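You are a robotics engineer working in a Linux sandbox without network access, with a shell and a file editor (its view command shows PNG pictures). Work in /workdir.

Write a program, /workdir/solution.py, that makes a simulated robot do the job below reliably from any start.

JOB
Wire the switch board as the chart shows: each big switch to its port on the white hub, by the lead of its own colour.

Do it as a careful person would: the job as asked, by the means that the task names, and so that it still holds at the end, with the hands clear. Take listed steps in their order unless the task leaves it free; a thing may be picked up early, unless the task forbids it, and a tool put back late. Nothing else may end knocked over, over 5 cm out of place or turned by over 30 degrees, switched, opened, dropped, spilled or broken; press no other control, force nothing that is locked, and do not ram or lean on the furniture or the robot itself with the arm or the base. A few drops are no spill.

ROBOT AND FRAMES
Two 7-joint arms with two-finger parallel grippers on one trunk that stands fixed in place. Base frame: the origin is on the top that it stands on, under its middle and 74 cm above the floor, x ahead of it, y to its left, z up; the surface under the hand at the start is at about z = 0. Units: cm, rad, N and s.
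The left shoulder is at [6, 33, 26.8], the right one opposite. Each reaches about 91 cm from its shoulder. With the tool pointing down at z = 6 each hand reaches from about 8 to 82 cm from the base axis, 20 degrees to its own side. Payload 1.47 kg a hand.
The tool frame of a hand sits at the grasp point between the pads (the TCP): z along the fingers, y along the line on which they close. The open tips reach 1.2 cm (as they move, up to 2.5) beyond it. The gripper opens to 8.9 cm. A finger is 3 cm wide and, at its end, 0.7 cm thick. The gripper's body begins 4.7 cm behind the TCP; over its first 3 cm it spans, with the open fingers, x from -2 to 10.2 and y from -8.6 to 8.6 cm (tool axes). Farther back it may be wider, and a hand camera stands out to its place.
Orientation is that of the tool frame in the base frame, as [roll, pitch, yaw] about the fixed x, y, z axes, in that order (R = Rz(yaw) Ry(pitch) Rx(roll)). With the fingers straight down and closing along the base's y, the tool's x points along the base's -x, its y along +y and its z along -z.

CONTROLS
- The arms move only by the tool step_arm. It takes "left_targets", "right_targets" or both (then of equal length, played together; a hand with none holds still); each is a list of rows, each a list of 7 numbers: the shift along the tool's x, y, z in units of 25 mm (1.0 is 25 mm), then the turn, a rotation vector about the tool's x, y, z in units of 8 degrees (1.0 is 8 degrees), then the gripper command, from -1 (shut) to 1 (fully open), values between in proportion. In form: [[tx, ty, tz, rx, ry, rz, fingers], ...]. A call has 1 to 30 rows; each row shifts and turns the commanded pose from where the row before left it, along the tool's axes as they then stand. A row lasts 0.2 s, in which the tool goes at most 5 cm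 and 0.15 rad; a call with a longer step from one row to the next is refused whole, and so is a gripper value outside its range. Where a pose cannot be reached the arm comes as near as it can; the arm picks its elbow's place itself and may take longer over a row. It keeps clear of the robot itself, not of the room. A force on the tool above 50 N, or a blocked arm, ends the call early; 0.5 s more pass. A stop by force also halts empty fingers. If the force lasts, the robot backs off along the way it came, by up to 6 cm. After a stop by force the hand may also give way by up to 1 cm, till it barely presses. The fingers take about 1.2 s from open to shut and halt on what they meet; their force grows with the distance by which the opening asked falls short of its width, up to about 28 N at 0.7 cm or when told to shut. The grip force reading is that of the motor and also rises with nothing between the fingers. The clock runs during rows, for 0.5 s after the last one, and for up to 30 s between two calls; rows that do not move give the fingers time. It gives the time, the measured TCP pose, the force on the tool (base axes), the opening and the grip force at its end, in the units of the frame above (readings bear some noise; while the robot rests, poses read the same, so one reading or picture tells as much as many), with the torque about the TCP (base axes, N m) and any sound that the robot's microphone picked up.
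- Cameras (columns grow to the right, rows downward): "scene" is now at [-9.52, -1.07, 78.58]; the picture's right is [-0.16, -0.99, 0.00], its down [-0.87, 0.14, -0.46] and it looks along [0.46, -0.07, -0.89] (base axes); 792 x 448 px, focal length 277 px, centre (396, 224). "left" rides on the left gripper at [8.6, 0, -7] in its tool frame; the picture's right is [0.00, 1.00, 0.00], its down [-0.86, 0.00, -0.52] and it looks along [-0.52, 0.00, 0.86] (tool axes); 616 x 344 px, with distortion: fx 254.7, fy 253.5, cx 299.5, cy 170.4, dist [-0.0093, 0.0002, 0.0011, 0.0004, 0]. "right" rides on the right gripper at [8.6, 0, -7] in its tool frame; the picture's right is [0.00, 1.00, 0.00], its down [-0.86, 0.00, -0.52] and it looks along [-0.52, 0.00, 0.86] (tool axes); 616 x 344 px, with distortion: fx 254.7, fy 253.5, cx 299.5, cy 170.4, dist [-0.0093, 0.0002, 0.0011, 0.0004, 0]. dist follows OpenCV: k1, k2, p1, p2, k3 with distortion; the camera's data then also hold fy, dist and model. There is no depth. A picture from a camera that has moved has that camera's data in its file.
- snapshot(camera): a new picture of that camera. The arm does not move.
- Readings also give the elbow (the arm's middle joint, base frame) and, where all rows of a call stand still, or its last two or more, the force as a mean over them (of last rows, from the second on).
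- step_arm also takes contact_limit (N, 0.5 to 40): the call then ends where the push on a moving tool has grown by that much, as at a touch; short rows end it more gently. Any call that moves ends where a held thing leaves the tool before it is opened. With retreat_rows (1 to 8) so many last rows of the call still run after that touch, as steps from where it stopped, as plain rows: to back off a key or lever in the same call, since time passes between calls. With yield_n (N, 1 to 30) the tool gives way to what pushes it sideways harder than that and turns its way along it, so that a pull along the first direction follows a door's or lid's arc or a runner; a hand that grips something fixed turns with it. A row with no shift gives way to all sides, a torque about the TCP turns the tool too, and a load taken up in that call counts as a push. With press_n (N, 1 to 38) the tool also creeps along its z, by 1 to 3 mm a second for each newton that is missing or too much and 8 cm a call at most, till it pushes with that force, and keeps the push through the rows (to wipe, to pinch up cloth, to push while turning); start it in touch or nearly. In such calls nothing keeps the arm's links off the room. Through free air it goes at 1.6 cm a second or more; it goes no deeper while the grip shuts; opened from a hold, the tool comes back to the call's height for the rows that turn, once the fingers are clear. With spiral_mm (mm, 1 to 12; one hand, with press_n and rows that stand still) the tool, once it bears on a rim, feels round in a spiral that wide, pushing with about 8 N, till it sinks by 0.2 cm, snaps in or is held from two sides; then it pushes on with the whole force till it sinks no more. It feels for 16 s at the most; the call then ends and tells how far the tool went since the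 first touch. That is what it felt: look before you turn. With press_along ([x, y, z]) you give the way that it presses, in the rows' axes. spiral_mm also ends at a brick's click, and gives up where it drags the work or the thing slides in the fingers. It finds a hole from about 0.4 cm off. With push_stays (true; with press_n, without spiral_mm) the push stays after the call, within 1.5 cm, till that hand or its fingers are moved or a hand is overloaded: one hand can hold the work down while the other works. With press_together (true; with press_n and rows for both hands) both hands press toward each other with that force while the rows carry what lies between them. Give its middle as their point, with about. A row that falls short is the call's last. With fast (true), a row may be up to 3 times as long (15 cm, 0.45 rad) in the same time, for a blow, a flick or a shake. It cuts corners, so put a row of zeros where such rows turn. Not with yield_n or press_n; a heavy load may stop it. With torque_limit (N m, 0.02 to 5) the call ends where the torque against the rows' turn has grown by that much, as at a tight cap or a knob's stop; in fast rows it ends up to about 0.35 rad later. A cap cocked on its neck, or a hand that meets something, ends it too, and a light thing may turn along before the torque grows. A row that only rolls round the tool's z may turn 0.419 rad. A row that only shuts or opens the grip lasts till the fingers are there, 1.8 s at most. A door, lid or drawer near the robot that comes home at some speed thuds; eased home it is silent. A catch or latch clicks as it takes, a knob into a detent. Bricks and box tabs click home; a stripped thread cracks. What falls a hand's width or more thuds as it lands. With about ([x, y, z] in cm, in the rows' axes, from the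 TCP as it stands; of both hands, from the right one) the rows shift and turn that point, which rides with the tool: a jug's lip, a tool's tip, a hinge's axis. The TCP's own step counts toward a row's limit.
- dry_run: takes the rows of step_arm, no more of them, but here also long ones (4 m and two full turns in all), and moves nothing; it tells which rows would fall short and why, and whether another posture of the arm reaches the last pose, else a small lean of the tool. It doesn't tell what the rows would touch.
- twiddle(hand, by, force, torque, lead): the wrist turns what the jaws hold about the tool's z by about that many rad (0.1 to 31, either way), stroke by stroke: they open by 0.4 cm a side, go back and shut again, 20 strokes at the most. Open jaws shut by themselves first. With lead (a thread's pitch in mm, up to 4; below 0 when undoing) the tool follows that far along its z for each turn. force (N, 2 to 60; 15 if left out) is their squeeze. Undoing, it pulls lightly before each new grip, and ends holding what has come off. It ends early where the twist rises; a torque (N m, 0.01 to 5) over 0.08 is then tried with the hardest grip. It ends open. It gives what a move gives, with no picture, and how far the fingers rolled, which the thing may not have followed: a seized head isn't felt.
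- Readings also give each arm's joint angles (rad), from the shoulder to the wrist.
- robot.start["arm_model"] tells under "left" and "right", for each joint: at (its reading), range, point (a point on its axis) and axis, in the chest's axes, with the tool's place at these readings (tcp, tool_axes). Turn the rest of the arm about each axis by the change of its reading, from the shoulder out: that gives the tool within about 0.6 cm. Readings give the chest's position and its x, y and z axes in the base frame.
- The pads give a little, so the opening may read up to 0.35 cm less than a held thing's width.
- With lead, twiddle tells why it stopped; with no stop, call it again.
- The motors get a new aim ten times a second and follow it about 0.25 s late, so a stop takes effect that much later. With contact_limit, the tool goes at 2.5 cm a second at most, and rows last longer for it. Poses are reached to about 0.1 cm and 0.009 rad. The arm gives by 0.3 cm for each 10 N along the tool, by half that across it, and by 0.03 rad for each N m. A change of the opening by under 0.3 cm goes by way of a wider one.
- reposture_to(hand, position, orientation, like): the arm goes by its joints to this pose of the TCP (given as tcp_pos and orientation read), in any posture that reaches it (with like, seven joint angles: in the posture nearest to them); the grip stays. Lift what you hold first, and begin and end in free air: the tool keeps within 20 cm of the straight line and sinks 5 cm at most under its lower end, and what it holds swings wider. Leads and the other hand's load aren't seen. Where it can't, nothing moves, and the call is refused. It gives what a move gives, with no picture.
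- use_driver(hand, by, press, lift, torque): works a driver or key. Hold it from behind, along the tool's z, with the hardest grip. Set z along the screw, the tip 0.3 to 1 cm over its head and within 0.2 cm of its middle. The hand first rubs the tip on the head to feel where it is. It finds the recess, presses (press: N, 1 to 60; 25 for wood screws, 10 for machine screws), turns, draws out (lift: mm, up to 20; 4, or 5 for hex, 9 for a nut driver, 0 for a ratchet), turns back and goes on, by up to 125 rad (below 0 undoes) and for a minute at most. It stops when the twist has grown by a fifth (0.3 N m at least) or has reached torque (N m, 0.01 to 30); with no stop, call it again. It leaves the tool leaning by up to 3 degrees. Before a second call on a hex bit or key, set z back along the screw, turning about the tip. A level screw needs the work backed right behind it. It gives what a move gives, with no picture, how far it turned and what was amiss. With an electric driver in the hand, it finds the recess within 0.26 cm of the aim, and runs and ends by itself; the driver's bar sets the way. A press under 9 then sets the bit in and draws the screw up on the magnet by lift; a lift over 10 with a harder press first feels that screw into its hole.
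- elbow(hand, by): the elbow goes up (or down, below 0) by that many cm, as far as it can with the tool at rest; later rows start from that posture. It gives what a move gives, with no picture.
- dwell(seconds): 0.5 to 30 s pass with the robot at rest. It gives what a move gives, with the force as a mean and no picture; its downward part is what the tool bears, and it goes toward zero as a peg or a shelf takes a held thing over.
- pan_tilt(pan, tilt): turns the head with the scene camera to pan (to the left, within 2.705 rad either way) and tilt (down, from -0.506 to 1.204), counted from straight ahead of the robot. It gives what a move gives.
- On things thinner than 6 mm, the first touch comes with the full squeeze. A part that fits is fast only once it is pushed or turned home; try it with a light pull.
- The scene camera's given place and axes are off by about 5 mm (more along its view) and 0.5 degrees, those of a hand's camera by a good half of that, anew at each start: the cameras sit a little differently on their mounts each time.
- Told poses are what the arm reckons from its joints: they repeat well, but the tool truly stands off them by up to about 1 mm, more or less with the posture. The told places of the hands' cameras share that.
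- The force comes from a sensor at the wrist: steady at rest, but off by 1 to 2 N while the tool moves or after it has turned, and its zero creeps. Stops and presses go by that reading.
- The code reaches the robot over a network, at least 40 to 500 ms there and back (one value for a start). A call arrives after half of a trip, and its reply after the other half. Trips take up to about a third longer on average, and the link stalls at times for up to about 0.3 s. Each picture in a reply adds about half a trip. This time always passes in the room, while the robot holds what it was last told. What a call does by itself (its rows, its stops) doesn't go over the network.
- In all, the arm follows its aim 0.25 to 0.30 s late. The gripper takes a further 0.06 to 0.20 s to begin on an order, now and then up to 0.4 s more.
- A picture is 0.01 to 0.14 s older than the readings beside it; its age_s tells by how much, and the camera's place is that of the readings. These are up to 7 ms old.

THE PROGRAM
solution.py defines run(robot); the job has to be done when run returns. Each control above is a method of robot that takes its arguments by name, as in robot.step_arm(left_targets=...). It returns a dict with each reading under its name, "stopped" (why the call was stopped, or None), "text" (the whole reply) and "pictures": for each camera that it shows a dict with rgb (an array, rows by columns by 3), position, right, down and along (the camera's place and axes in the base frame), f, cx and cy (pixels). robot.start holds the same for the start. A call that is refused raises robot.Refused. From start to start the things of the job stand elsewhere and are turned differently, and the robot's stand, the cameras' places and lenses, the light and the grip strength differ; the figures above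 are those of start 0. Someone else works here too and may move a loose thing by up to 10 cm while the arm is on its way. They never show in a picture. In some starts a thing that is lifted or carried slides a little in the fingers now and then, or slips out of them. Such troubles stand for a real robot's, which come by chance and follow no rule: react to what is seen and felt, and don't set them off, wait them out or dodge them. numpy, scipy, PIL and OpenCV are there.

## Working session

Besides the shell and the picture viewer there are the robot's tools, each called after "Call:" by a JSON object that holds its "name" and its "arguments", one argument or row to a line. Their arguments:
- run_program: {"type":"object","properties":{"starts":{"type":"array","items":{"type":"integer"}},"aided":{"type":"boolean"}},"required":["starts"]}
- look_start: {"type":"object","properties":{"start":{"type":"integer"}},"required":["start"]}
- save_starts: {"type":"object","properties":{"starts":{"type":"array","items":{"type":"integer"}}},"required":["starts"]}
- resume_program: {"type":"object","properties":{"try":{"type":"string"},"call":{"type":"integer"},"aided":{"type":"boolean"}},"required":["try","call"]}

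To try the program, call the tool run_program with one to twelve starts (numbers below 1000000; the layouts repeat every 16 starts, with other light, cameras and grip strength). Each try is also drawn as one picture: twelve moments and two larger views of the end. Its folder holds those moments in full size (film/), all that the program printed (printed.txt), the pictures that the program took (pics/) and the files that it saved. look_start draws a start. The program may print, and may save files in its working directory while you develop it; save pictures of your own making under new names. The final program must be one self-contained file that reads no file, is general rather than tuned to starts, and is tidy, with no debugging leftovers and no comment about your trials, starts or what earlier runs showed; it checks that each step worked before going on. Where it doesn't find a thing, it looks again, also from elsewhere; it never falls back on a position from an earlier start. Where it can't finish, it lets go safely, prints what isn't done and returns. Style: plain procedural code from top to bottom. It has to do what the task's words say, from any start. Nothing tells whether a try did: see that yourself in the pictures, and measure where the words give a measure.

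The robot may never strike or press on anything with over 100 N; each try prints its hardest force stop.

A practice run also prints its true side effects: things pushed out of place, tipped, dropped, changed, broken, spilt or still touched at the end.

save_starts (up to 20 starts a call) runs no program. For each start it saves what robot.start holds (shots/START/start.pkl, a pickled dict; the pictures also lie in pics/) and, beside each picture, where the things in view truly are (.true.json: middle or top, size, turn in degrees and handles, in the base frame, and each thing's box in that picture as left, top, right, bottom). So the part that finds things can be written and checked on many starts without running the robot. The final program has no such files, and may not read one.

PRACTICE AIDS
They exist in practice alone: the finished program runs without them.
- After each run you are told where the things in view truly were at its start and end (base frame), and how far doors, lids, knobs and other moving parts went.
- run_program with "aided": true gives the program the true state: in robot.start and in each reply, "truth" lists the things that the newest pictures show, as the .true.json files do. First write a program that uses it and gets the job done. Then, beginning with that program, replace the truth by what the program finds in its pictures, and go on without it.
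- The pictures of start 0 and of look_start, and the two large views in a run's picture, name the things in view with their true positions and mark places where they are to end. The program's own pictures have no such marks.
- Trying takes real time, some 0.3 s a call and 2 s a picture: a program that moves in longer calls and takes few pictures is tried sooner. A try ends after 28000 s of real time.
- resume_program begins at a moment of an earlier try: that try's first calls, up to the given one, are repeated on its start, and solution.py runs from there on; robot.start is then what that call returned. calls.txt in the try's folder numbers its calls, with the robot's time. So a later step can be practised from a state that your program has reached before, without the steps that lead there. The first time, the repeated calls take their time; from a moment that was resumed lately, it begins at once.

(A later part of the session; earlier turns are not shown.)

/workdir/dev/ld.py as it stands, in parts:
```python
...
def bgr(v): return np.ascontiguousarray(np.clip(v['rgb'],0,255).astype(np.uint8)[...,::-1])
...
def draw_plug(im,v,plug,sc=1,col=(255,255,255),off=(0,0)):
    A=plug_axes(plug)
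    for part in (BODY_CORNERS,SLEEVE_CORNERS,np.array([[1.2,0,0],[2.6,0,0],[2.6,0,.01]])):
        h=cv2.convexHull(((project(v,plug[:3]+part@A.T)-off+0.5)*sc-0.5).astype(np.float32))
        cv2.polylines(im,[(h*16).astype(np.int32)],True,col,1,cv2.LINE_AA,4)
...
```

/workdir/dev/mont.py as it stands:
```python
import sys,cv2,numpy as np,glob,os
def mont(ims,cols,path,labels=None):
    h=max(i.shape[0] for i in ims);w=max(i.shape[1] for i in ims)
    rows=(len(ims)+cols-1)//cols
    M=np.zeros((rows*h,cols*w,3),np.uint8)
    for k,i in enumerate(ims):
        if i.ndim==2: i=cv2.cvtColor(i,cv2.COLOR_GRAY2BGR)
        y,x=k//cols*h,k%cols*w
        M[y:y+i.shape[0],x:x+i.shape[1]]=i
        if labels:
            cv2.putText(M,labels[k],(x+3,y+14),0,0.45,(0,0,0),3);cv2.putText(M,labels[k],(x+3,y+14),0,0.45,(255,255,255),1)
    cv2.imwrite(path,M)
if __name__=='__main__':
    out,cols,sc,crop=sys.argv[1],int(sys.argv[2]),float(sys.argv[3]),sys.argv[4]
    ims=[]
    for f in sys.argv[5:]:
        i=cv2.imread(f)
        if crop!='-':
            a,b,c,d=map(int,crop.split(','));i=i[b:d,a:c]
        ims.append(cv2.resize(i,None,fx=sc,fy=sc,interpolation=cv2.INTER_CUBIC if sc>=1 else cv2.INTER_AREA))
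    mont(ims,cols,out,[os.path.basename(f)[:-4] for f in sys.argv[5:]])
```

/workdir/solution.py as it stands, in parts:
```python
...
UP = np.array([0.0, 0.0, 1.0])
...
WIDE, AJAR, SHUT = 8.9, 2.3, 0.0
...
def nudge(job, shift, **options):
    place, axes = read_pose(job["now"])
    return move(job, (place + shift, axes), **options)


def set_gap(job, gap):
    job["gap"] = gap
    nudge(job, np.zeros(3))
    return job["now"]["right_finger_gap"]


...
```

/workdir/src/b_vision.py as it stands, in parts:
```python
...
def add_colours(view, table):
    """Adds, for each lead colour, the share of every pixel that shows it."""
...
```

```bash
cd /workdir && cat >> dev/ld.py <<'E'
def load(run,s):
    d=f'runs/{run:03d}_start{s}';V=pickle.load(open(d+'/views.pkl','rb'));F=sorted(glob.glob(d+'/pics/*_right.png'),key=lambda f:int(f.split('/')[-1].split('_')[0]))[1:]
    for v,f in zip(V,F): v['file']=f
    if len(V)!=len(F): print('pics',len(F),'views',len(V))
    return V
def full(v):
    if 'rgb' not in v:
        v['rgb']=cv2.imread(v['file'])[...,::-1].astype(np.float32);add_colours(v,v['job']['table'])
    return v
def NOTE(*a): pass
def TERR(*a): pass
E
cat > dev/surv.py <<'E'
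exec(open('dev/ld.py').read())
run,s=int(sys.argv[1]),int(sys.argv[2]);a,b=(int(sys.argv[3]),int(sys.argv[4])) if len(sys.argv)>3 else (0,99)
V=[v for v in load(run,s) if v['tag'] in('run','wire_board') and 'file' in v][a:b];ims=[];lb=[]
for v in V:
    im=bgr(full(v));t=''
    for n,ar,r in v.get('res',[]):
        if n=='choose_plug' and r: draw_plug(im,v,r[1]);t=f' {r[0]}->{r[2]}'
    ims.append(np.ascontiguousarray(im[270::-1,540:60:-1]));lb.append(str(v['n'])+t)
mont(ims,4,'v/a.png',lb)
E
python3 dev/surv.py 6 0 0 16; sed -n '1,62p' runs/006_start0/log.txt | cut -c1-210
```

```text
#1 t 2.40 [ 42.02 -19.38  28.62] R[-0.  0.  0.] F [-0.2 -0.1  0.1] gap 8.88 j7 -2.42 {}
> read_wiring 
 #2 t 5.10 [34.39 -0.3  24.04] R[ 0.01 -0.2  -0.01] F [ 0.3 -0.1  0.1] gap 8.88 j7 -2.00 {}
 look 3 measure_board
 #4 t 7.80 [34.29 -0.22 12.96] R[ 0.02 -0.51  0.  ] F [ 1.   0.1 -0.4] gap 8.88 j7 -1.44 {}
 look 5 measure_board
 #6 t 10.60 [44.49 -3.45 10.93] R[ 0.01 -0.5   0.01] F [ 0.7  0.1 -0.7] gap 8.88 j7 -1.69 {}
 look 7 measure_board
 > fit_mount {red:[46.39 24.31  3.3 ], orange:[ 46.44 -23.75   3.3 ], yellow:[46.37 17.34  3.3 ], green:[46.44 10.45  3.3 ], blue:[ 46.49 -16.52   3.3 ]}
 < fit_mount ([-0.04 -0.27 -0.19  0.   -0.   -0.  ], {red:[46.49 24.1   3.3 ], orange:[ 47.06 -24.78   3.3 ], yellow:[46.57 17.17  3.3 ], green:[46.65 10.22  3.3 ], blue:[ 46.97 -17.25   3.3 ]}, 0.21) 
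 > fit_mount {red:[46.49 24.1   3.3 ], orange:[ 47.06 -24.78   3.3 ], yellow:[46.57 17.17  3.3 ], green:[46.65 10.22  3.3 ], blue:[ 46.97 -17.25   3.3 ], 0:[46.82  2.8   3.3 ], 1:[46.86 -0.2   3.3 ], 2:[46.89 -
 < fit_mount ([ 0.01 -0.29 -0.13  0.   -0.01 -0.  ], {red:[46.62 24.27  3.3 ], orange:[ 47.2  -24.81   3.3 ], yellow:[46.7  17.27  3.3 ], green:[46.79 10.3   3.3 ], blue:[ 47.11 -17.3    3.3 ], 0:[46.87  2.81  
 #8 t 14.40 [36.98 -5.39 23.99] R[ 0.02 -0.9   0.  ] F [ 1.5  0.8 -0.7] gap 8.88 j7 -1.23 {}
 look 9 read_wiring
< read_wiring {red:red, 1:red, orange:orange, 2:orange, yellow:yellow, 3:yellow, green:green, 4:green, blue:blue, 0:blue} 
#10 t 18.80 [29.9  -0.33 25.06] R[ 0.01 -0.   -0.  ] F [-0.1  0.  -0.1] gap 2.33 j7 -2.02 {}
look 11 run
> choose_plug  <view 11>
< choose_plug (orange, [39.3  -3.19  0.6  -0.37  0.    0.  ], orange) 
> plug_in  <view 11> orange [39.3  -3.19  0.6  -0.37  0.    0.  ] orange
 > inspect_plug  orange [39.3  -3.19  0.6  -0.37  0.    0.  ]
  #12 t 25.10 [39.33 -8.5   9.52] R[-0.37  0.   -0.  ] F [-0.4  1.5  0. ] gap 2.33 j7 -2.20 {}
  look 13 inspect_plug
  #14 t 28.50 [46.79 -0.87  9.53] R[-0.38 -0.   -0.  ] F [-0.4  1.4 -0.1] gap 2.33 j7 -2.40 {}
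  look 15 inspect_plug
  #16 t 31.20 [40.14 -3.54  9.42] R[-0.36  0.    0.  ] F [-0.4  1.6  0.1] gap 2.33 j7 -2.28 {}
  look 17 inspect_plug
 < inspect_plug ([39.35 -3.16  0.6  -0.38  0.    0.  ], []) [ 0.1  -0.02  0.    0.5   0.  ]
 > plan_grip  [39.35 -3.16  0.6  -0.38  0.    0.  ] []
 < plan_grip (([38.89 -2.98  2.64], R[-0.38  0.    0.  ]), True) 
 > take  ([38.89 -2.98  2.64], R[-0.38  0.    0.  ])
  #18 t 33.60 [38.94 -3.01  9.53] R[-0.37 -0.    0.  ] F [-1.   1.7 -0.1] gap 2.33 j7 -2.21 {}
  #19 t 37.40 [38.82 -2.99  2.62] R[-0.38  0.01 -0.  ] F [ 0.3 -0.1  0. ] gap 2.33 j7 -2.40 {contact_limit:5}
  #20 t 39.30 [38.82 -3.01  2.63] R[-0.38  0.   -0.  ] F [ 0.4 -0.3  0.3] gap 1.20 j7 -2.40 {}
 < take 1.20 
 look 21 plug_in
 > held_plug  <view 21> orange ([-0.56  0.    2.03], [-1.  0. -0.])
  held -0.12 1.00 1.20 [39.33 -3.21  0.6  -0.38  0.   -0.  ] [-0.79  0.3   0.55  0.    0.25  0.  ] [0.06 0.02 0.   0.48 0.  ]
 < held_plug True 
 > insert  orange ([-0.56  0.    2.03], [-1.  0. -0.])
  #22 t 54.40 [ 42.4  -24.83   5.3 ] R[0.01 0.   0.  ] F [ 0.5 -1.1 -0.5] gap 1.20 j7 -3.03 {contact_limit:6}
  look 23 insert
  > held_plug  <view 23> orange ([-0.56  0.    2.03], [-1.  0. -0.])
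   held -0.04 0.83 1.20 [ 42.96 -24.82   3.27   0.01   0.     0.  ] [-1.19 -0.01  0.94  0.    0.12  0.  ] [ 0.11 -0.02 -0.03  0.38  0.  ]
  < held_plug True 
  #24 t 56.60 [ 43.27 -24.82   5.38] R[ 0.02  0.   -0.01] F [-0.3 -0.2 -0.5] gap 1.20 j7 -3.06 {contact_limit:6}
  #25 t 57.80 [ 43.26 -24.82   5.37] R[ 0.02  0.   -0.01] F [-0.3 -0.1 -0.3] gap 1.20 j7 -3.06 {}
  > push_home  [ 47.2  -24.81   3.3 ] [-3.31  0.    2.02]
   #26 t 60.00 [ 43.88 -24.75   5.27] R[ 0.02  0.   -0.01] F [-1.2  2.   0.6] gap 1.20 j7 -3.05 {contact_limit:8} stopped in row 7 (right hand): the force on the tool changed by as much as was asked; the comman
   #27 t 63.50 [ 44.82 -24.65   5.43] R[0.02 0.04 0.01] F [-1.   0.4  0.2] gap 1.20 j7 -3.07 {press_n:9, spiral_mm:5, press_along:(-1.00, -0.01, -0.00)} the right tool went since the first touch: [0.87, 0.08, 0
   #28 t 66.40 [ 45.22 -24.63   5.44] R[0.02 0.05 0.01] F [-1.4 -0.2  0.5] gap 1.20 j7 -3.06 {contact_limit:16} heard: snap stopped in row 8 (right hand): the force on the tool changed by as much as was asked; 
  < push_home True 
  #29 t 67.60 [ 45.2  -24.63   5.41] R[0.02 0.04 0.01] F [-0.4  0.1 -0.2] gap 1.20 j7 -3.06 {}
  #30 t 69.20 [ 45.21 -24.63   5.41] R[0.02 0.04 0.01] F [-0.1  0.1  0.3] gap 2.27 j7 -3.06 {}
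  #31 t 71.50 [ 45.23 -24.56   9.43] R[0.02 0.04 0.01] F [ 0.   0.2 -0.1] gap 2.27 j7 -2.98 {}
 < insert True 
< plug_in True 
#32 t 74.60 [29.91 -0.53 25.1 ] R[0.01 0.   0.  ] F [0.2 0.2 0.2] gap 2.27 j7 -2.21 {}
look 33 run
> choose_plug  <view 33>
< choose_plug (orange, [40.77  2.48  0.6   0.22  0.    0.  ], 2) 
> plug_in  <view 33> orange [40.77  2.48  0.6   0.22  0.    0.  ] 2
```

View /workdir/v/a.png

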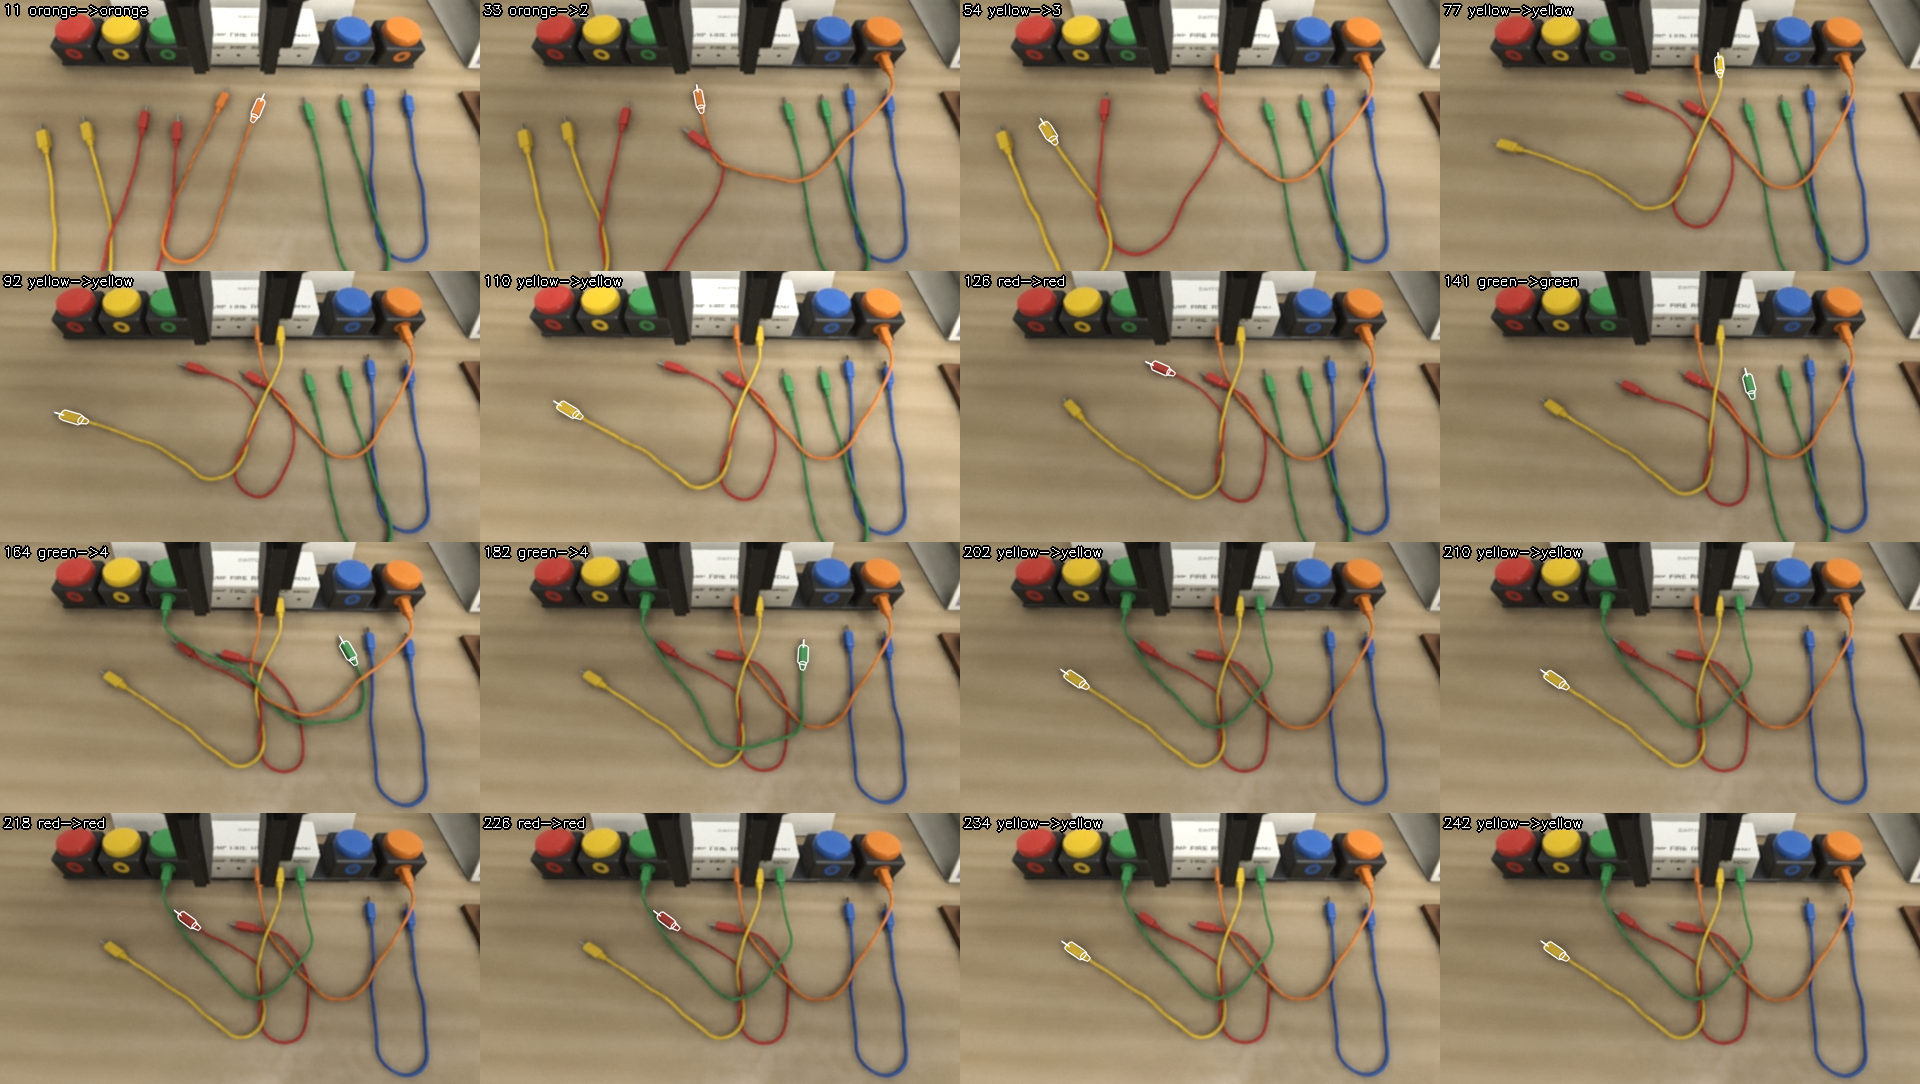

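```bash
cd /workdir && cat > dev/bm.py <<'E'
exec(open('dev/ld.py').read())
run=int(sys.argv[1])
for s in map(int,sys.argv[2:]):
    last=None
    for v in load(run,s):
        b=[(t['centre'],t['yaw']) for t in v['truth'] or [] if t['name']=='switch board']
        if b and b!=last: print(s,v['n'],v['tag'],b);last=b
E
python3 dev/bm.py 6 0 6; grep -n "choose_plug (\|< plug_in" runs/006_start0/log.txt | cut -c1-90 | paste - - | sed -n '4,22p'; sed -n '/look 77 run/,/look 92 run/p' runs/006_start0/log.txt | grep '#' | cut -c1-190 | head -0;  sed -n '/look 202 run/,/look 210 run/p' runs/006_start0/log.txt | cut -c1-190
```

```text
0 3 measure_board [([50.8, -0.1, 3.1], -89.0)]
0 322 run [([43.8, -1.6, 3.1], -74.0)]
6 3 measure_board [([49.9, 12.4, 3.1], -91.0)]
6 304 run [([39.7, 11.3, 3.6], -73.0)]
6 308 inspect_plug [([39.8, 11.4, 3.6], -73.0)]
6 320 inspect_plug [([39.9, 11.5, 3.6], -73.0)]
6 322 inspect_plug [([39.8, 11.5, 3.6], -73.0)]
6 331 run [([39.3, 11.3, 3.6], -72.0)]
6 335 inspect_plug [([39.4, 11.4, 3.6], -72.0)]
6 337 inspect_plug [([39.4, 11.4, 3.5], -72.0)]
6 346 run [([38.7, 11.2, 3.6], -71.0)]
6 350 inspect_plug [([38.8, 11.3, 3.6], -71.0)]
6 361 run [([38.3, 11.1, 3.6], -70.0)]
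6 365 inspect_plug [([38.4, 11.2, 3.6], -70.0)]
6 367 inspect_plug [([38.3, 11.2, 3.5], -70.0)]
6 376 run [([37.9, 11.0, 3.6], -69.0)]
6 380 inspect_plug [([38.0, 11.1, 3.6], -69.0)]
6 382 inspect_plug [([38.0, 11.1, 3.5], -69.0)]
6 392 run [([37.6, 10.9, 3.6], -68.0)]
147:< choose_plug (yellow, [47.43 -6.68  0.6   0.01  0.    0.  ], yellow) 	172:< plug_in False 
176:< choose_plug (yellow, [33.28 21.53  0.6   1.31  0.    0.  ], yellow) 	204:< plug_in False 
208:< choose_plug (yellow, [34.09 19.24  0.6   1.1   0.    0.  ], yellow) 	234:< plug_in False 
238:< choose_plug (red, [41.17  5.37  0.6   1.13  0.    0.  ], red) 	263:< plug_in False 
267:< choose_plug (green, [ 38.62 -10.36   0.6    0.11   0.     0.  ], green) 	307:< plug_in True 
311:< choose_plug (green, [ 39.69 -16.11   0.6    0.29   0.     0.  ], 4) 	347:< plug_in False 
351:< choose_plug (green, [ 38.67 -12.51   0.6   -0.19   0.     0.  ], 4) 	388:< plug_in True 
392:< choose_plug (yellow, [34.4  15.92  0.6   1.04  0.    0.  ], yellow) 	402:< plug_in False 
406:< choose_plug (yellow, [34.44 15.94  0.6   1.04  0.    0.  ], yellow) 	416:< plug_in False 
420:< choose_plug (red, [39.32  6.93  0.6   0.93  0.    0.  ], red) 	430:< plug_in False 
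434:< choose_plug (red, [39.35  6.96  0.6   0.93  0.    0.  ], red) 	444:< plug_in False 
448:< choose_plug (yellow, [34.41 15.94  0.6   1.04  0.    0.  ], yellow) 	458:< plug_in False 
462:< choose_plug (yellow, [34.41 15.95  0.6   1.04  0.    0.  ], yellow) 	472:< plug_in False 
476:< choose_plug (red, [39.35  6.99  0.6   0.93  0.    0.  ], red) 	502:< plug_in False 
506:< choose_plug (yellow, [34.8  16.83  0.6   0.84  0.    0.  ], yellow) 	546:< plug_in True 
550:< choose_plug (red, [39.67 12.28  0.6   0.91  0.    0.  ], red) 	576:< plug_in False 
580:< choose_plug (red, [42.01  6.26  0.6   0.37  0.    0.  ], red) 	609:< plug_in False 
613:< choose_plug (blue, [ 41.27 -19.67   0.6   -0.17   0.     0.  ], 0) 	645:< plug_in False 
649:< choose_plug (blue, [ 38.37 -19.73   0.6   -0.31   0.     0.  ], 0) 	683:< plug_in False 
look 202 run
> choose_plug  <view 202>
< choose_plug (yellow, [34.4  15.92  0.6   1.04  0.    0.  ], yellow) 
> plug_in  <view 202> yellow [34.4  15.92  0.6   1.04  0.    0.  ] yellow
 > inspect_plug  yellow [34.4  15.92  0.6   1.04  0.    0.  ]
  #203 t 449.30 [29.09 16.79  9.51] R[-2.1  -0.   -0.01] F [-1.5  6.6  0.2] gap 2.27 j7 -0.27 {}
  look 204 inspect_plug
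  #205 t 452.70 [35.62  8.28  9.57] R[-2.1  0.   0. ] F [-1.3  6.8  0.6] gap 2.27 j7 -0.46 {}
  look 206 inspect_plug
  #207 t 455.80 [33.96 15.02  9.54] R[-2.1 -0.   0. ] F [-1.4  7.   0.6] gap 2.27 j7 -0.36 {}
  look 208 inspect_plug
 < inspect_plug None 
< plug_in False 
#209 t 461.20 [29.98 -0.49 25.03] R[ 0.01  0.   -0.  ] F [ 0.9 -0.3  0.5] gap 2.27 j7 -1.97 {}
look 210 run
```

```bash
cd /workdir && sed -n '/look 306 run/,/look 322 run/p' runs/006_start0/log.txt | cut -c1-230;  sed -n '590,610p;325,347p' runs/006_start0/log.txt | cut -c1-230; echo; grep -B16 "look 304 run" runs/006_start6/log.txt | cut -c1-230; cat > dev/vw.py <<'E'
exec(open('dev/ld.py').read())
ims=[];lb=[]
for spec in sys.argv[2:]:
    run,s,ns=spec.split(':');V=load(int(run),int(s))
    for n in ns.split(','):
        v=full(min(V,key=lambda v:abs(v['n']-int(n))));im=bgr(v)
        for nm,ar,r in v.get('res',[]):
            if nm=='choose_plug' and r: draw_plug(im,v,r[1])
            if nm=='inspect_plug' and r: draw_plug(im,v,r[0])
        im=im[::-1,::-1]
        if sys.argv[1]=='c': im=cv2.resize(im[40:280,196:436],None,fx=1.6,fy=1.6,interpolation=cv2.INTER_CUBIC)
        ims.append(np.ascontiguousarray(im));lb.append(f"{s}:{v['n']} {v['tag']}")
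mont(ims,min(len(ims),5 if sys.argv[1]=='c' else 3),'v/a.png',lb)
E
python3 dev/vw.py f 6:0:204,206,208,304,311,322
```

```text
look 306 run
> choose_plug  <view 306>
< choose_plug (red, [42.01  6.26  0.6   0.37  0.    0.  ], red) 
> plug_in  <view 306> red [42.01  6.26  0.6   0.37  0.    0.  ] red
 > inspect_plug  red [42.01  6.26  0.6   0.37  0.    0.  ]
  #307 t 677.20 [45.7   2.28  9.53] R[0.37 0.01 0.  ] F [ 2.5 -9.6 -0.7] gap 2.27 j7 -2.96 {}
  look 308 inspect_plug
  #309 t 679.90 [45.85 13.13  9.4 ] R[ 0.37 -0.   -0.01] F [ 2.4 -9.6 -1.1] gap 2.27 j7 -2.83 {}
  look 310 inspect_plug
  #311 t 683.20 [42.95  6.57  9.51] R[0.37 0.   0.  ] F [ 2.2 -9.4 -0.8] gap 2.27 j7 -2.86 {}
  look 312 inspect_plug
 < inspect_plug ([42.08  6.36  0.6   0.39  0.    0.  ], <(391, 3)>) [-0.   -0.04  0.    0.29  0.  ]
 > plan_grip  [42.08  6.36  0.6   0.39  0.    0.  ] <(391, 3)>
 < plan_grip (([41.62  6.17  2.9 ], R[0.39 0.   0.  ]), True) 
 > take  ([41.62  6.17  2.9 ], R[0.39 0.   0.  ])
  #313 t 685.70 [41.57  6.16  9.42] R[ 0.39 -0.01 -0.  ] F [  2.6 -10.   -0.8] gap 2.27 j7 -2.84 {}
  #314 t 689.60 [41.59  6.16  2.87] R[0.39 0.   0.  ] F [-0.4  0.1  0. ] gap 2.27 j7 -2.91 {contact_limit:5}
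  #315 t 691.30 [41.58  6.18  2.9 ] R[0.39 0.   0.  ] F [-0.4  0.1  0.5] gap 1.20 j7 -2.91 {}
 < take 1.20 
 look 316 plug_in
 > held_plug  <view 316> red ([-0.54 -0.    2.3 ], [-1. -0. -0.])
  held 0.41 0.93 1.20 [42.07  6.39  0.6   0.39  0.    0.  ] [-0.78 -0.35  1.    0.    0.37  0.  ] [-0.54 -0.01  0.    0.32  0.  ]
 < held_plug False 
 > clear_spot  <view 306> red [42.08  6.36  0.6   0.39  0.    0.  ]
 < clear_spot [31.32 15.45  0.6 ] 
 > lay_down  [42.08  6.36  0.6   0.39  0.    0.  ] ([41.58  6.18  2.9 ], R[0.39 0.   0.  ]) [31.32 15.45  0.6 ] 0.60
  #317 t 698.50 [33.88 12.88  3.68] R[ 0.08 -0.01 -0.  ] F [ 3.  -0.8  0.2] gap 1.20 j7 -2.41 {contact_limit:6} stopped in row 6 (right hand): the force on the tool changed by as much as was asked; the commanded pose now l
  #318 t 699.80 [33.96 12.92  3.02] R[ 0.08 -0.    0.  ] F [ 3.2 -2.3  0.5] gap 1.20 j7 -2.42 {contact_limit:4}
  #319 t 701.40 [34.04 12.82  2.98] R[ 0.08 -0.    0.  ] F [ 4.  -2.7  0.8] gap 2.27 j7 -2.42 {}
  #320 t 703.60 [33.94 12.78  9.31] R[ 0.08 -0.   -0.  ] F [ 4.7 -2.2 -2.3] gap 2.27 j7 -2.36 {}
 < lay_down None 
< plug_in False 
#321 t 705.90 [29.66 -0.32 25.  ] R[ 0.02 -0.01  0.  ] F [-0.2  0.5  0.2] gap 2.27 j7 -2.09 {}
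look 322 run
  #172 t 375.40 [ 39.28 -16.12   2.67] R[ 0.31 -0.    0.01] F [-0.1  0.   0.3] gap 2.27 j7 -2.56 {contact_limit:5}
  #173 t 377.20 [ 39.25 -16.15   2.67] R[0.31 0.01 0.01] F [-0.3  0.1  0.2] gap 1.20 j7 -2.56 {}
 < take 1.20 
 look 174 plug_in
 > held_plug  <view 174> green ([-0.54 -0.    2.07], [-1.   -0.   -0.01])
  held -0.04 0.83 1.20 [ 39.75 -15.97   0.6    0.31   0.     0.01] [ 0.12  0.   -0.25  0.    0.25  0.  ] [ 0.09 -0.02  0.   -0.21  0.  ]
 < held_plug True 
 > insert  4 ([-0.54 -0.    2.07], [-1.   -0.   -0.01])
  #175 t 386.40 [42.24 -9.29  5.36] R[ 0.01  0.   -0.  ] F [-0.1  1.   0.2] gap 1.20 j7 -2.17 {contact_limit:6}
  look 176 insert
  > held_plug  <view 176> green ([-0.54 -0.    2.07], [-1.   -0.   -0.01])
   held -0.03 0.74 1.20 [42.78 -9.29  3.29  0.01  0.   -0.  ] [ 0.11 -0.15 -0.35  0.    0.45  0.  ] [ 0.13  0.01 -0.01 -0.39  0.  ]
  < held_plug False 
 < insert False 
 > clear_spot  <view 164> green [ 39.75 -15.98   0.6    0.31   0.     0.  ]
 < clear_spot [ 38.05 -12.48   0.6 ] 
 > lay_down  [ 39.75 -15.98   0.6    0.31   0.     0.  ] ([ 39.25 -16.15   2.67], R[0.31 0.01 0.01]) [ 38.05 -12.48   0.6 ] 6.83
  #177 t 392.40 [ 37.53 -12.43   9.56] R[ 0.01  0.   -0.  ] F [ 0.  -0.1 -0.5] gap 1.20 j7 -2.31 {contact_limit:6}
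  #178 t 396.10 [ 37.52 -12.49   2.82] R[ 0.01 -0.    0.  ] F [ 0.1  0.3 -0.3] gap 1.20 j7 -2.20 {contact_limit:4}
  #179 t 397.60 [ 37.53 -12.5    2.83] R[ 0.01 -0.   -0.  ] F [0.  0.4 0. ] gap 2.27 j7 -2.20 {}
  #180 t 399.60 [ 37.55 -12.39   9.55] R[ 0.01 -0.    0.  ] F [ 0.   0.  -0.3] gap 2.27 j7 -2.31 {}
 < lay_down None 
< plug_in False 
 > plan_grip  [42.08  6.36  0.6   0.39  0.    0.  ] <(391, 3)>
 < plan_grip (([41.62  6.17  2.9 ], R[0.39 0.   0.  ]), True) 
 > take  ([41.62  6.17  2.9 ], R[0.39 0.   0.  ])
  #313 t 685.70 [41.57  6.16  9.42] R[ 0.39 -0.01 -0.  ] F [  2.6 -10.   -0.8] gap 2.27 j7 -2.84 {}
  #314 t 689.60 [41.59  6.16  2.87] R[0.39 0.   0.  ] F [-0.4  0.1  0. ] gap 2.27 j7 -2.91 {contact_limit:5}
  #315 t 691.30 [41.58  6.18  2.9 ] R[0.39 0.   0.  ] F [-0.4  0.1  0.5] gap 1.20 j7 -2.91 {}
 < take 1.20 
 look 316 plug_in
 > held_plug  <view 316> red ([-0.54 -0.    2.3 ], [-1. -0. -0.])
  held 0.41 0.93 1.20 [42.07  6.39  0.6   0.39  0.    0.  ] [-0.78 -0.35  1.    0.    0.37  0.  ] [-0.54 -0.01  0.    0.32  0.  ]
 < held_plug False 
 > clear_spot  <view 306> red [42.08  6.36  0.6   0.39  0.    0.  ]
 < clear_spot [31.32 15.45  0.6 ] 
 > lay_down  [42.08  6.36  0.6   0.39  0.    0.  ] ([41.58  6.18  2.9 ], R[0.39 0.   0.  ]) [31.32 15.45  0.6 ] 0.60
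  #317 t 698.50 [33.88 12.88  3.68] R[ 0.08 -0.01 -0.  ] F [ 3.  -0.8  0.2] gap 1.20 j7 -2.41 {contact_limit:6} stopped in row 6 (right hand): the force on the tool changed by as much as was asked; the commanded pose now l
  #318 t 699.80 [33.96 12.92  3.02] R[ 0.08 -0.    0.  ] F [ 3.2 -2.3  0.5] gap 1.20 j7 -2.42 {contact_limit:4}
  #319 t 701.40 [34.04 12.82  2.98] R[ 0.08 -0.    0.  ] F [ 4.  -2.7  0.8] gap 2.27 j7 -2.42 {}
  #320 t 703.60 [33.94 12.78  9.31] R[ 0.08 -0.   -0.  ] F [ 4.7 -2.2 -2.3] gap 2.27 j7 -2.36 {}
 < lay_down None 
< plug_in False 
#321 t 705.90 [29.66 -0.32 25.  ] R[ 0.02 -0.01  0.  ] F [-0.2  0.5  0.2] gap 2.27 j7 -2.09 {}

  #297 t 571.90 [37.13 18.55  2.65] R[ 0.17  0.   -0.01] F [-0.2  0.   0.3] gap 1.59 j7 -2.42 {}
 < take 1.59 
 look 298 plug_in
 > held_plug  <view 298> red ([-0.51 -0.    2.05], [-1.  0. -0.])
  held 0.05 0.92 1.59 [37.63 18.62  0.6   0.17  0.   -0.01] [-3.17 -0.66  3.1   0.   -0.4   0.  ] [ 0.18  0.03 -0.2  -0.4   0.  ]
 < held_plug False 
 > clear_spot  <view 287> red [37.64 18.57  0.6   0.17  0.    0.  ]
 < clear_spot [26.55 17.33  0.6 ] 
 > lay_down  [37.64 18.57  0.6   0.17  0.    0.  ] ([37.13 18.55  2.65], R[ 0.17  0.   -0.01]) [26.55 17.33  0.6 ] 0.60
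  #299 t 577.60 [29.1  17.57  3.4 ] R[0.04 0.   0.  ] F [ 2.1 -0.8  0.2] gap 1.59 j7 -2.19 {contact_limit:6} stopped in row 5 (right hand): the force on the tool changed by as much as was asked; the commanded pose now l
  #300 t 578.80 [29.12 17.58  2.9 ] R[ 0.03 -0.    0.  ] F [ 2.8 -1.4  2. ] gap 1.59 j7 -2.19 {contact_limit:4}
  #301 t 580.10 [29.07 17.61  2.86] R[ 0.03 -0.    0.  ] F [ 1.7 -0.7  2. ] gap 2.26 j7 -2.18 {}
  #302 t 581.90 [29.21 17.57  9.34] R[ 0.03 -0.    0.  ] F [ 3.  -0.6 -1.2] gap 2.26 j7 -2.14 {}
 < lay_down None 
< plug_in False 
#303 t 583.90 [28.87 12.7  24.99] R[0. 0. 0.] F [ 0.2  0.2 -1.1] gap 2.29 j7 -2.06 {} heard: thud
look 304 run
```

View /workdir/v/a.png

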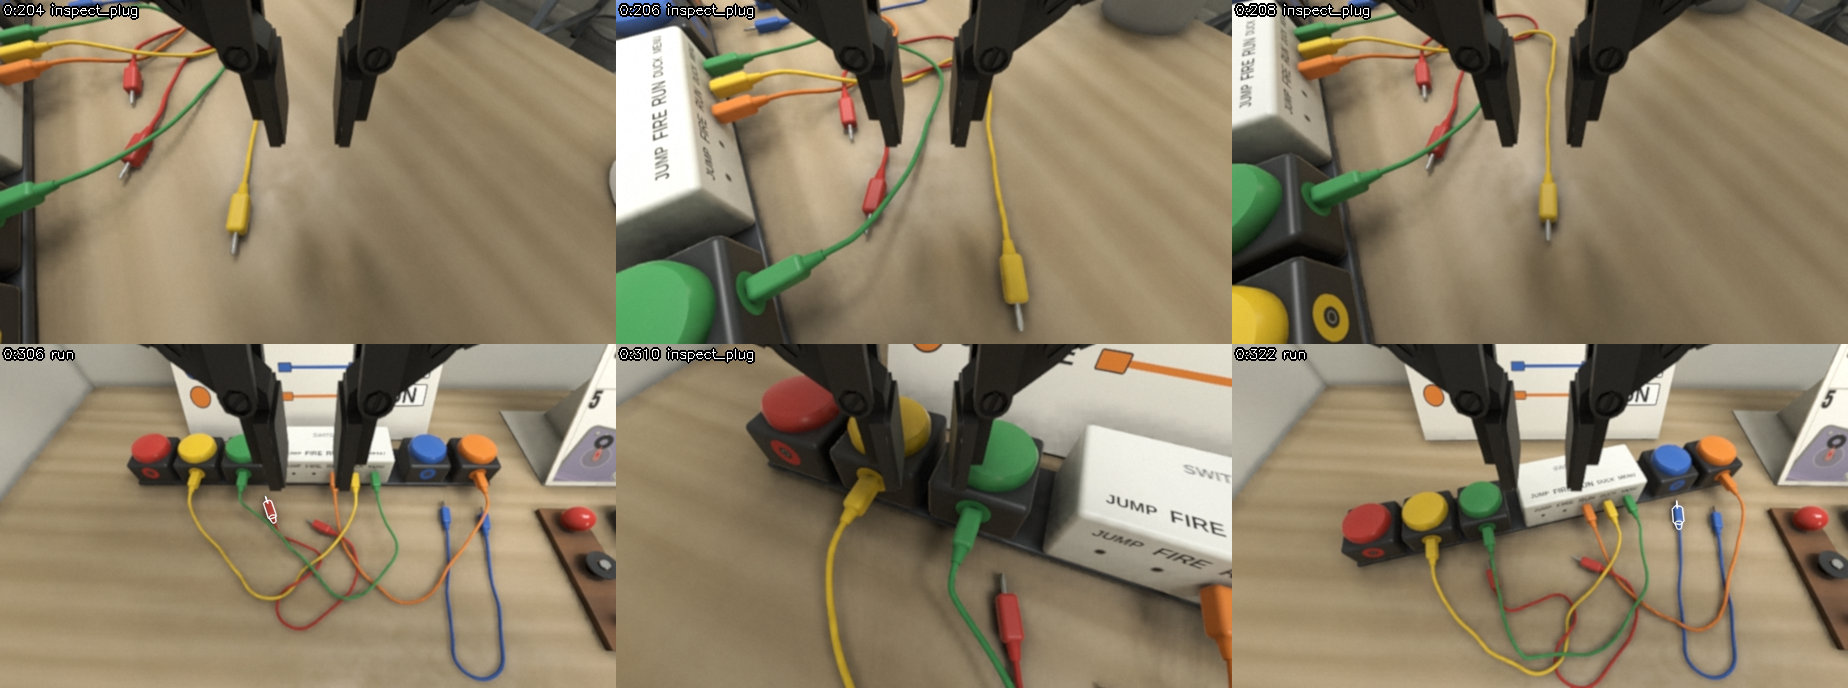

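```bash
cd /workdir && cat src/[a-d]_*.py > solution.py && cat >> solution.py <<'E'
def run(robot):
    job={"robot":robot,"now":robot.start,"gap":AJAR,"heard":""}
    for k in range(6):
        robot.snapshot(camera='right')
        if k==0: set_gap(job,AJAR)
        else: nudge(job,2.2*UP,step=1.5)
        print(job['now']['right_tcp_pos'],job['now']['right_wrist_force'])
E
```

```text
(no output)
```

Call:
{"name": "resume_program", "arguments": {
  "try": "006_start0",
  "call": 318,
  "aided": true
}}

```text
start 0: the program ran to its end; ended at 712 s after 12 calls; force stops 0; side effects: switch green lead is still touched; picture: runs/007_start0/film.png
truly, at the start (base frame, cm): yellow lead middle [24.0, 17.6, 0.3]; yellow plug middle [34.1, 25.5, 0.6], turned 121.0 degrees; yellow plug middle [35.3, 20.1, 0.6], turned 119.0 degrees; red lead middle [24.5, 10.5, 0.4]; red plug middle [37.2, 12.8, 0.6], turned 93.0 degrees; red plug middle [35.6, 8.0, 0.6], turned 95.0 degrees; orange lead middle [28.7, 3.3, 0.3]; orange plug middle [40.5, 2.1, 0.6], turned 70.0 degrees; orange plug middle [39.5, -3.2, 0.6], turned 68.0 degrees; green lead middle [27.2, -13.6, 0.4]; green plug middle [38.8, -10.2, 0.6], turned 97.0 degrees; green plug middle [39.4, -15.5, 0.6], turned 91.0 degrees; blue lead middle [29.2, -20.0, 0.3]; blue plug middle [41.4, -19.5, 0.6], turned 82.0 degrees; blue plug middle [40.5, -24.9, 0.6], turned 79.0 degrees; ball top middle [39.6, -36.5, 2.7], turned 90.0 degrees
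truly, at the end (base frame, cm): yellow lead middle [34.8, 6.2, 1.9]; yellow plug middle [44.5, 17.2, 3.3], turned 92.0 degrees; yellow plug middle [45.0, -6.2, 3.3], turned 91.0 degrees; red lead middle [31.6, 2.0, 0.4]; red plug middle [34.7, 14.5, 0.6], turned 143.0 degrees; red plug middle [38.9, -1.7, 0.9], turned 141.0 degrees; orange lead middle [34.9, -13.3, 1.4]; orange plug middle [45.1, -3.2, 3.3], turned 92.0 degrees; orange plug middle [45.8, -24.7, 3.3], turned 91.0 degrees; green lead middle [37.0, 4.9, 7.6]; green plug middle [44.6, 10.4, 3.5], turned 88.0 degrees; green plug middle [45.3, -9.2, 3.3], turned 90.0 degrees; blue lead middle [29.2, -20.0, 0.3]; blue plug middle [41.4, -19.5, 0.6], turned 82.0 degrees; blue plug middle [40.5, -24.9, 0.6], turned 79.0 degrees; switch board middle [50.1, -0.1, 3.1], turned -88.0 degrees
[34.02, 12.81, 2.98] [4.0, -3.0, 0.8]
[33.91, 12.78, 5.02] [3.3, -2.4, -0.4]
[33.94, 12.75, 7.24] [3.6, -2.4, -1.6]
[33.94, 12.73, 9.37] [4.6, -2.3, -2.6]
[34.19, 12.54, 11.36] [8.5, -3.8, -5.6]
[34.31, 12.3, 13.25] [10.0, -5.5, -9.7]
```

```bash
cd /workdir && ls runs/007_start0/pics/*right.png | tr '\n' ' '; python3 dev/mont.py v/a.png 4 1.8 170,90,430,344 $(ls runs/007_start0/pics/*_right.png | tail -6 | sed -n '1p;2p;4p;6p')
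```

```text
runs/007_start0/pics/366_right.png runs/007_start0/pics/368_right.png runs/007_start0/pics/370_right.png runs/007_start0/pics/372_right.png runs/007_start0/pics/374_right.png runs/007_start0/pics/376_right.png 
```

View /workdir/v/a.png

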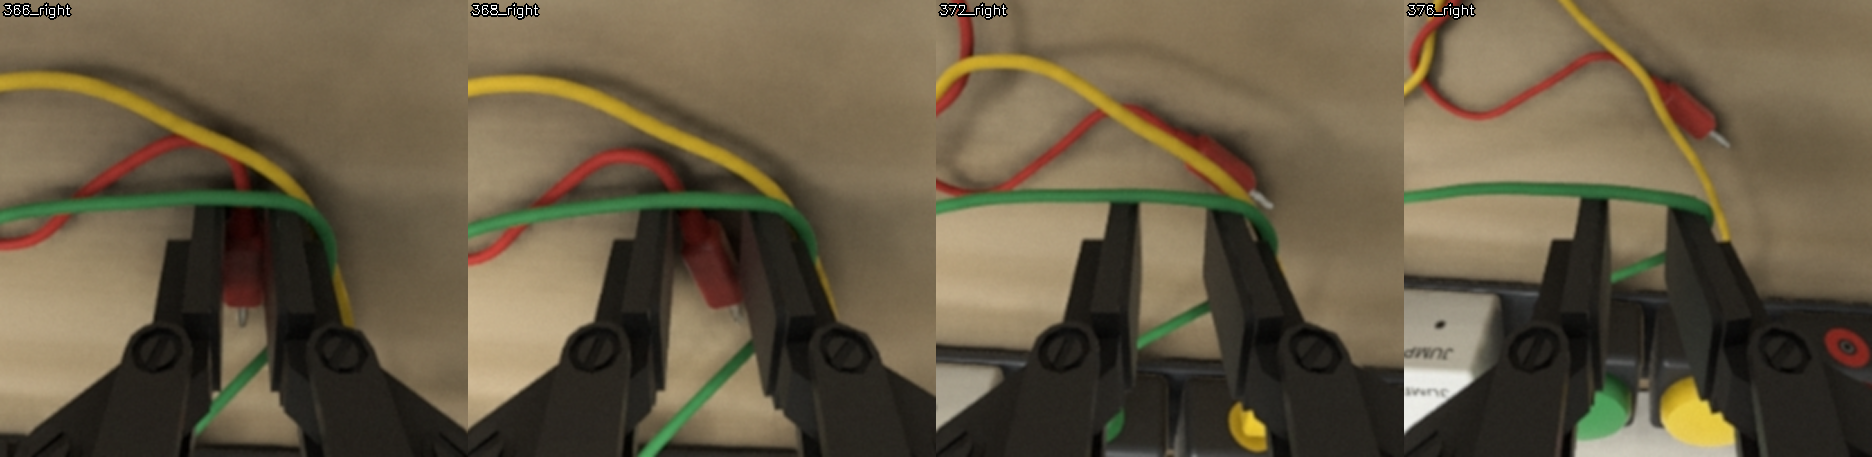

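```bash
cd /workdir && python3 dev/surv.py 6 6 0 12; cp v/a.png v/b.png; cat > dev/ins.py <<'E'
exec(open('dev/ld.py').read())
ims=[];lb=[]
for s in sys.argv[2:]:
    for v in load(int(sys.argv[1]),int(s)):
        if v['tag']=='insert':
            ims.append(cv2.resize(np.clip(bgr(full(v))[170:320,255:350]*1.5,0,255).astype(np.uint8),None,fx=2,fy=2,interpolation=cv2.INTER_CUBIC));lb.append(f"{s}:{v['n']}")
mont(ims,10,'v/a.png',lb)
E
python3 dev/ins.py 6 0 6; grep -h "socket error\|spiral\|> insert\|< insert" runs/006_start[06]/log.txt | cut -c1-44 | tr -s ' ' | tr '\n' ' ' | sed 's/> insert/\n/g'
```

```text
 
 orange ([-0.56 0. 2.03], [-1.  #27 t 63.50 [ 44.82 -24.65 5.43] R[0.02  < insert True   
 2 ([-0.47 0. 2.15], [-1. 0.   socket error [-0. 0.07 -0.05]  < insert True   
 3 ([-0.53 -0. 2.07], [-1. -0.   socket error [-0. 0.08 -0.07]  #72 t 167.20 [44.81 -6.13 5.43] R[ 0.02   < insert True   
 green ([-0.51 -0. 1.99], [-1.   socket error [-0. 0.04 -0.03]  < insert True   
 4 ([-0.54 -0. 2.07], [-1. -0  < insert False   
 4 ([-0.52 -0. 1.99], [-1. -0.   socket error [-0. 0.08 -0.02]  < insert True   
 yellow ([-0.51 0. 1.98], [-1.  < insert True   
 0 ([-0.6 0. 2.06], [-1. -0.   < insert False   
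 0 ([-0.54 0. 2.04], [-1. -0.   < insert False   
 orange ([-0.5 0. 2.08], [-1.  socket error [ 0. 0.01 -0.03]  < insert True   
 2 ([-0.5 -0. 2.04], [-1. -0.   socket error [-0. -0.01 -0. ]  < insert True   
 green ([-0.5 0. 2.04], [-1.   socket error [0. 0.03 0.03]  < insert True   
 4 ([-0.54 0. 2.07], [-1. -0.   socket error [0. 0.03 0.01]  < insert True   
 0 ([-0.46 -0. 2.08], [-1. 0.   < insert False   
 red ([-0.47 0. 2.02], [-1. 0  #264 t 516.60 [44.49 35.89 5.1 ] R[0.01   < insert True  
```

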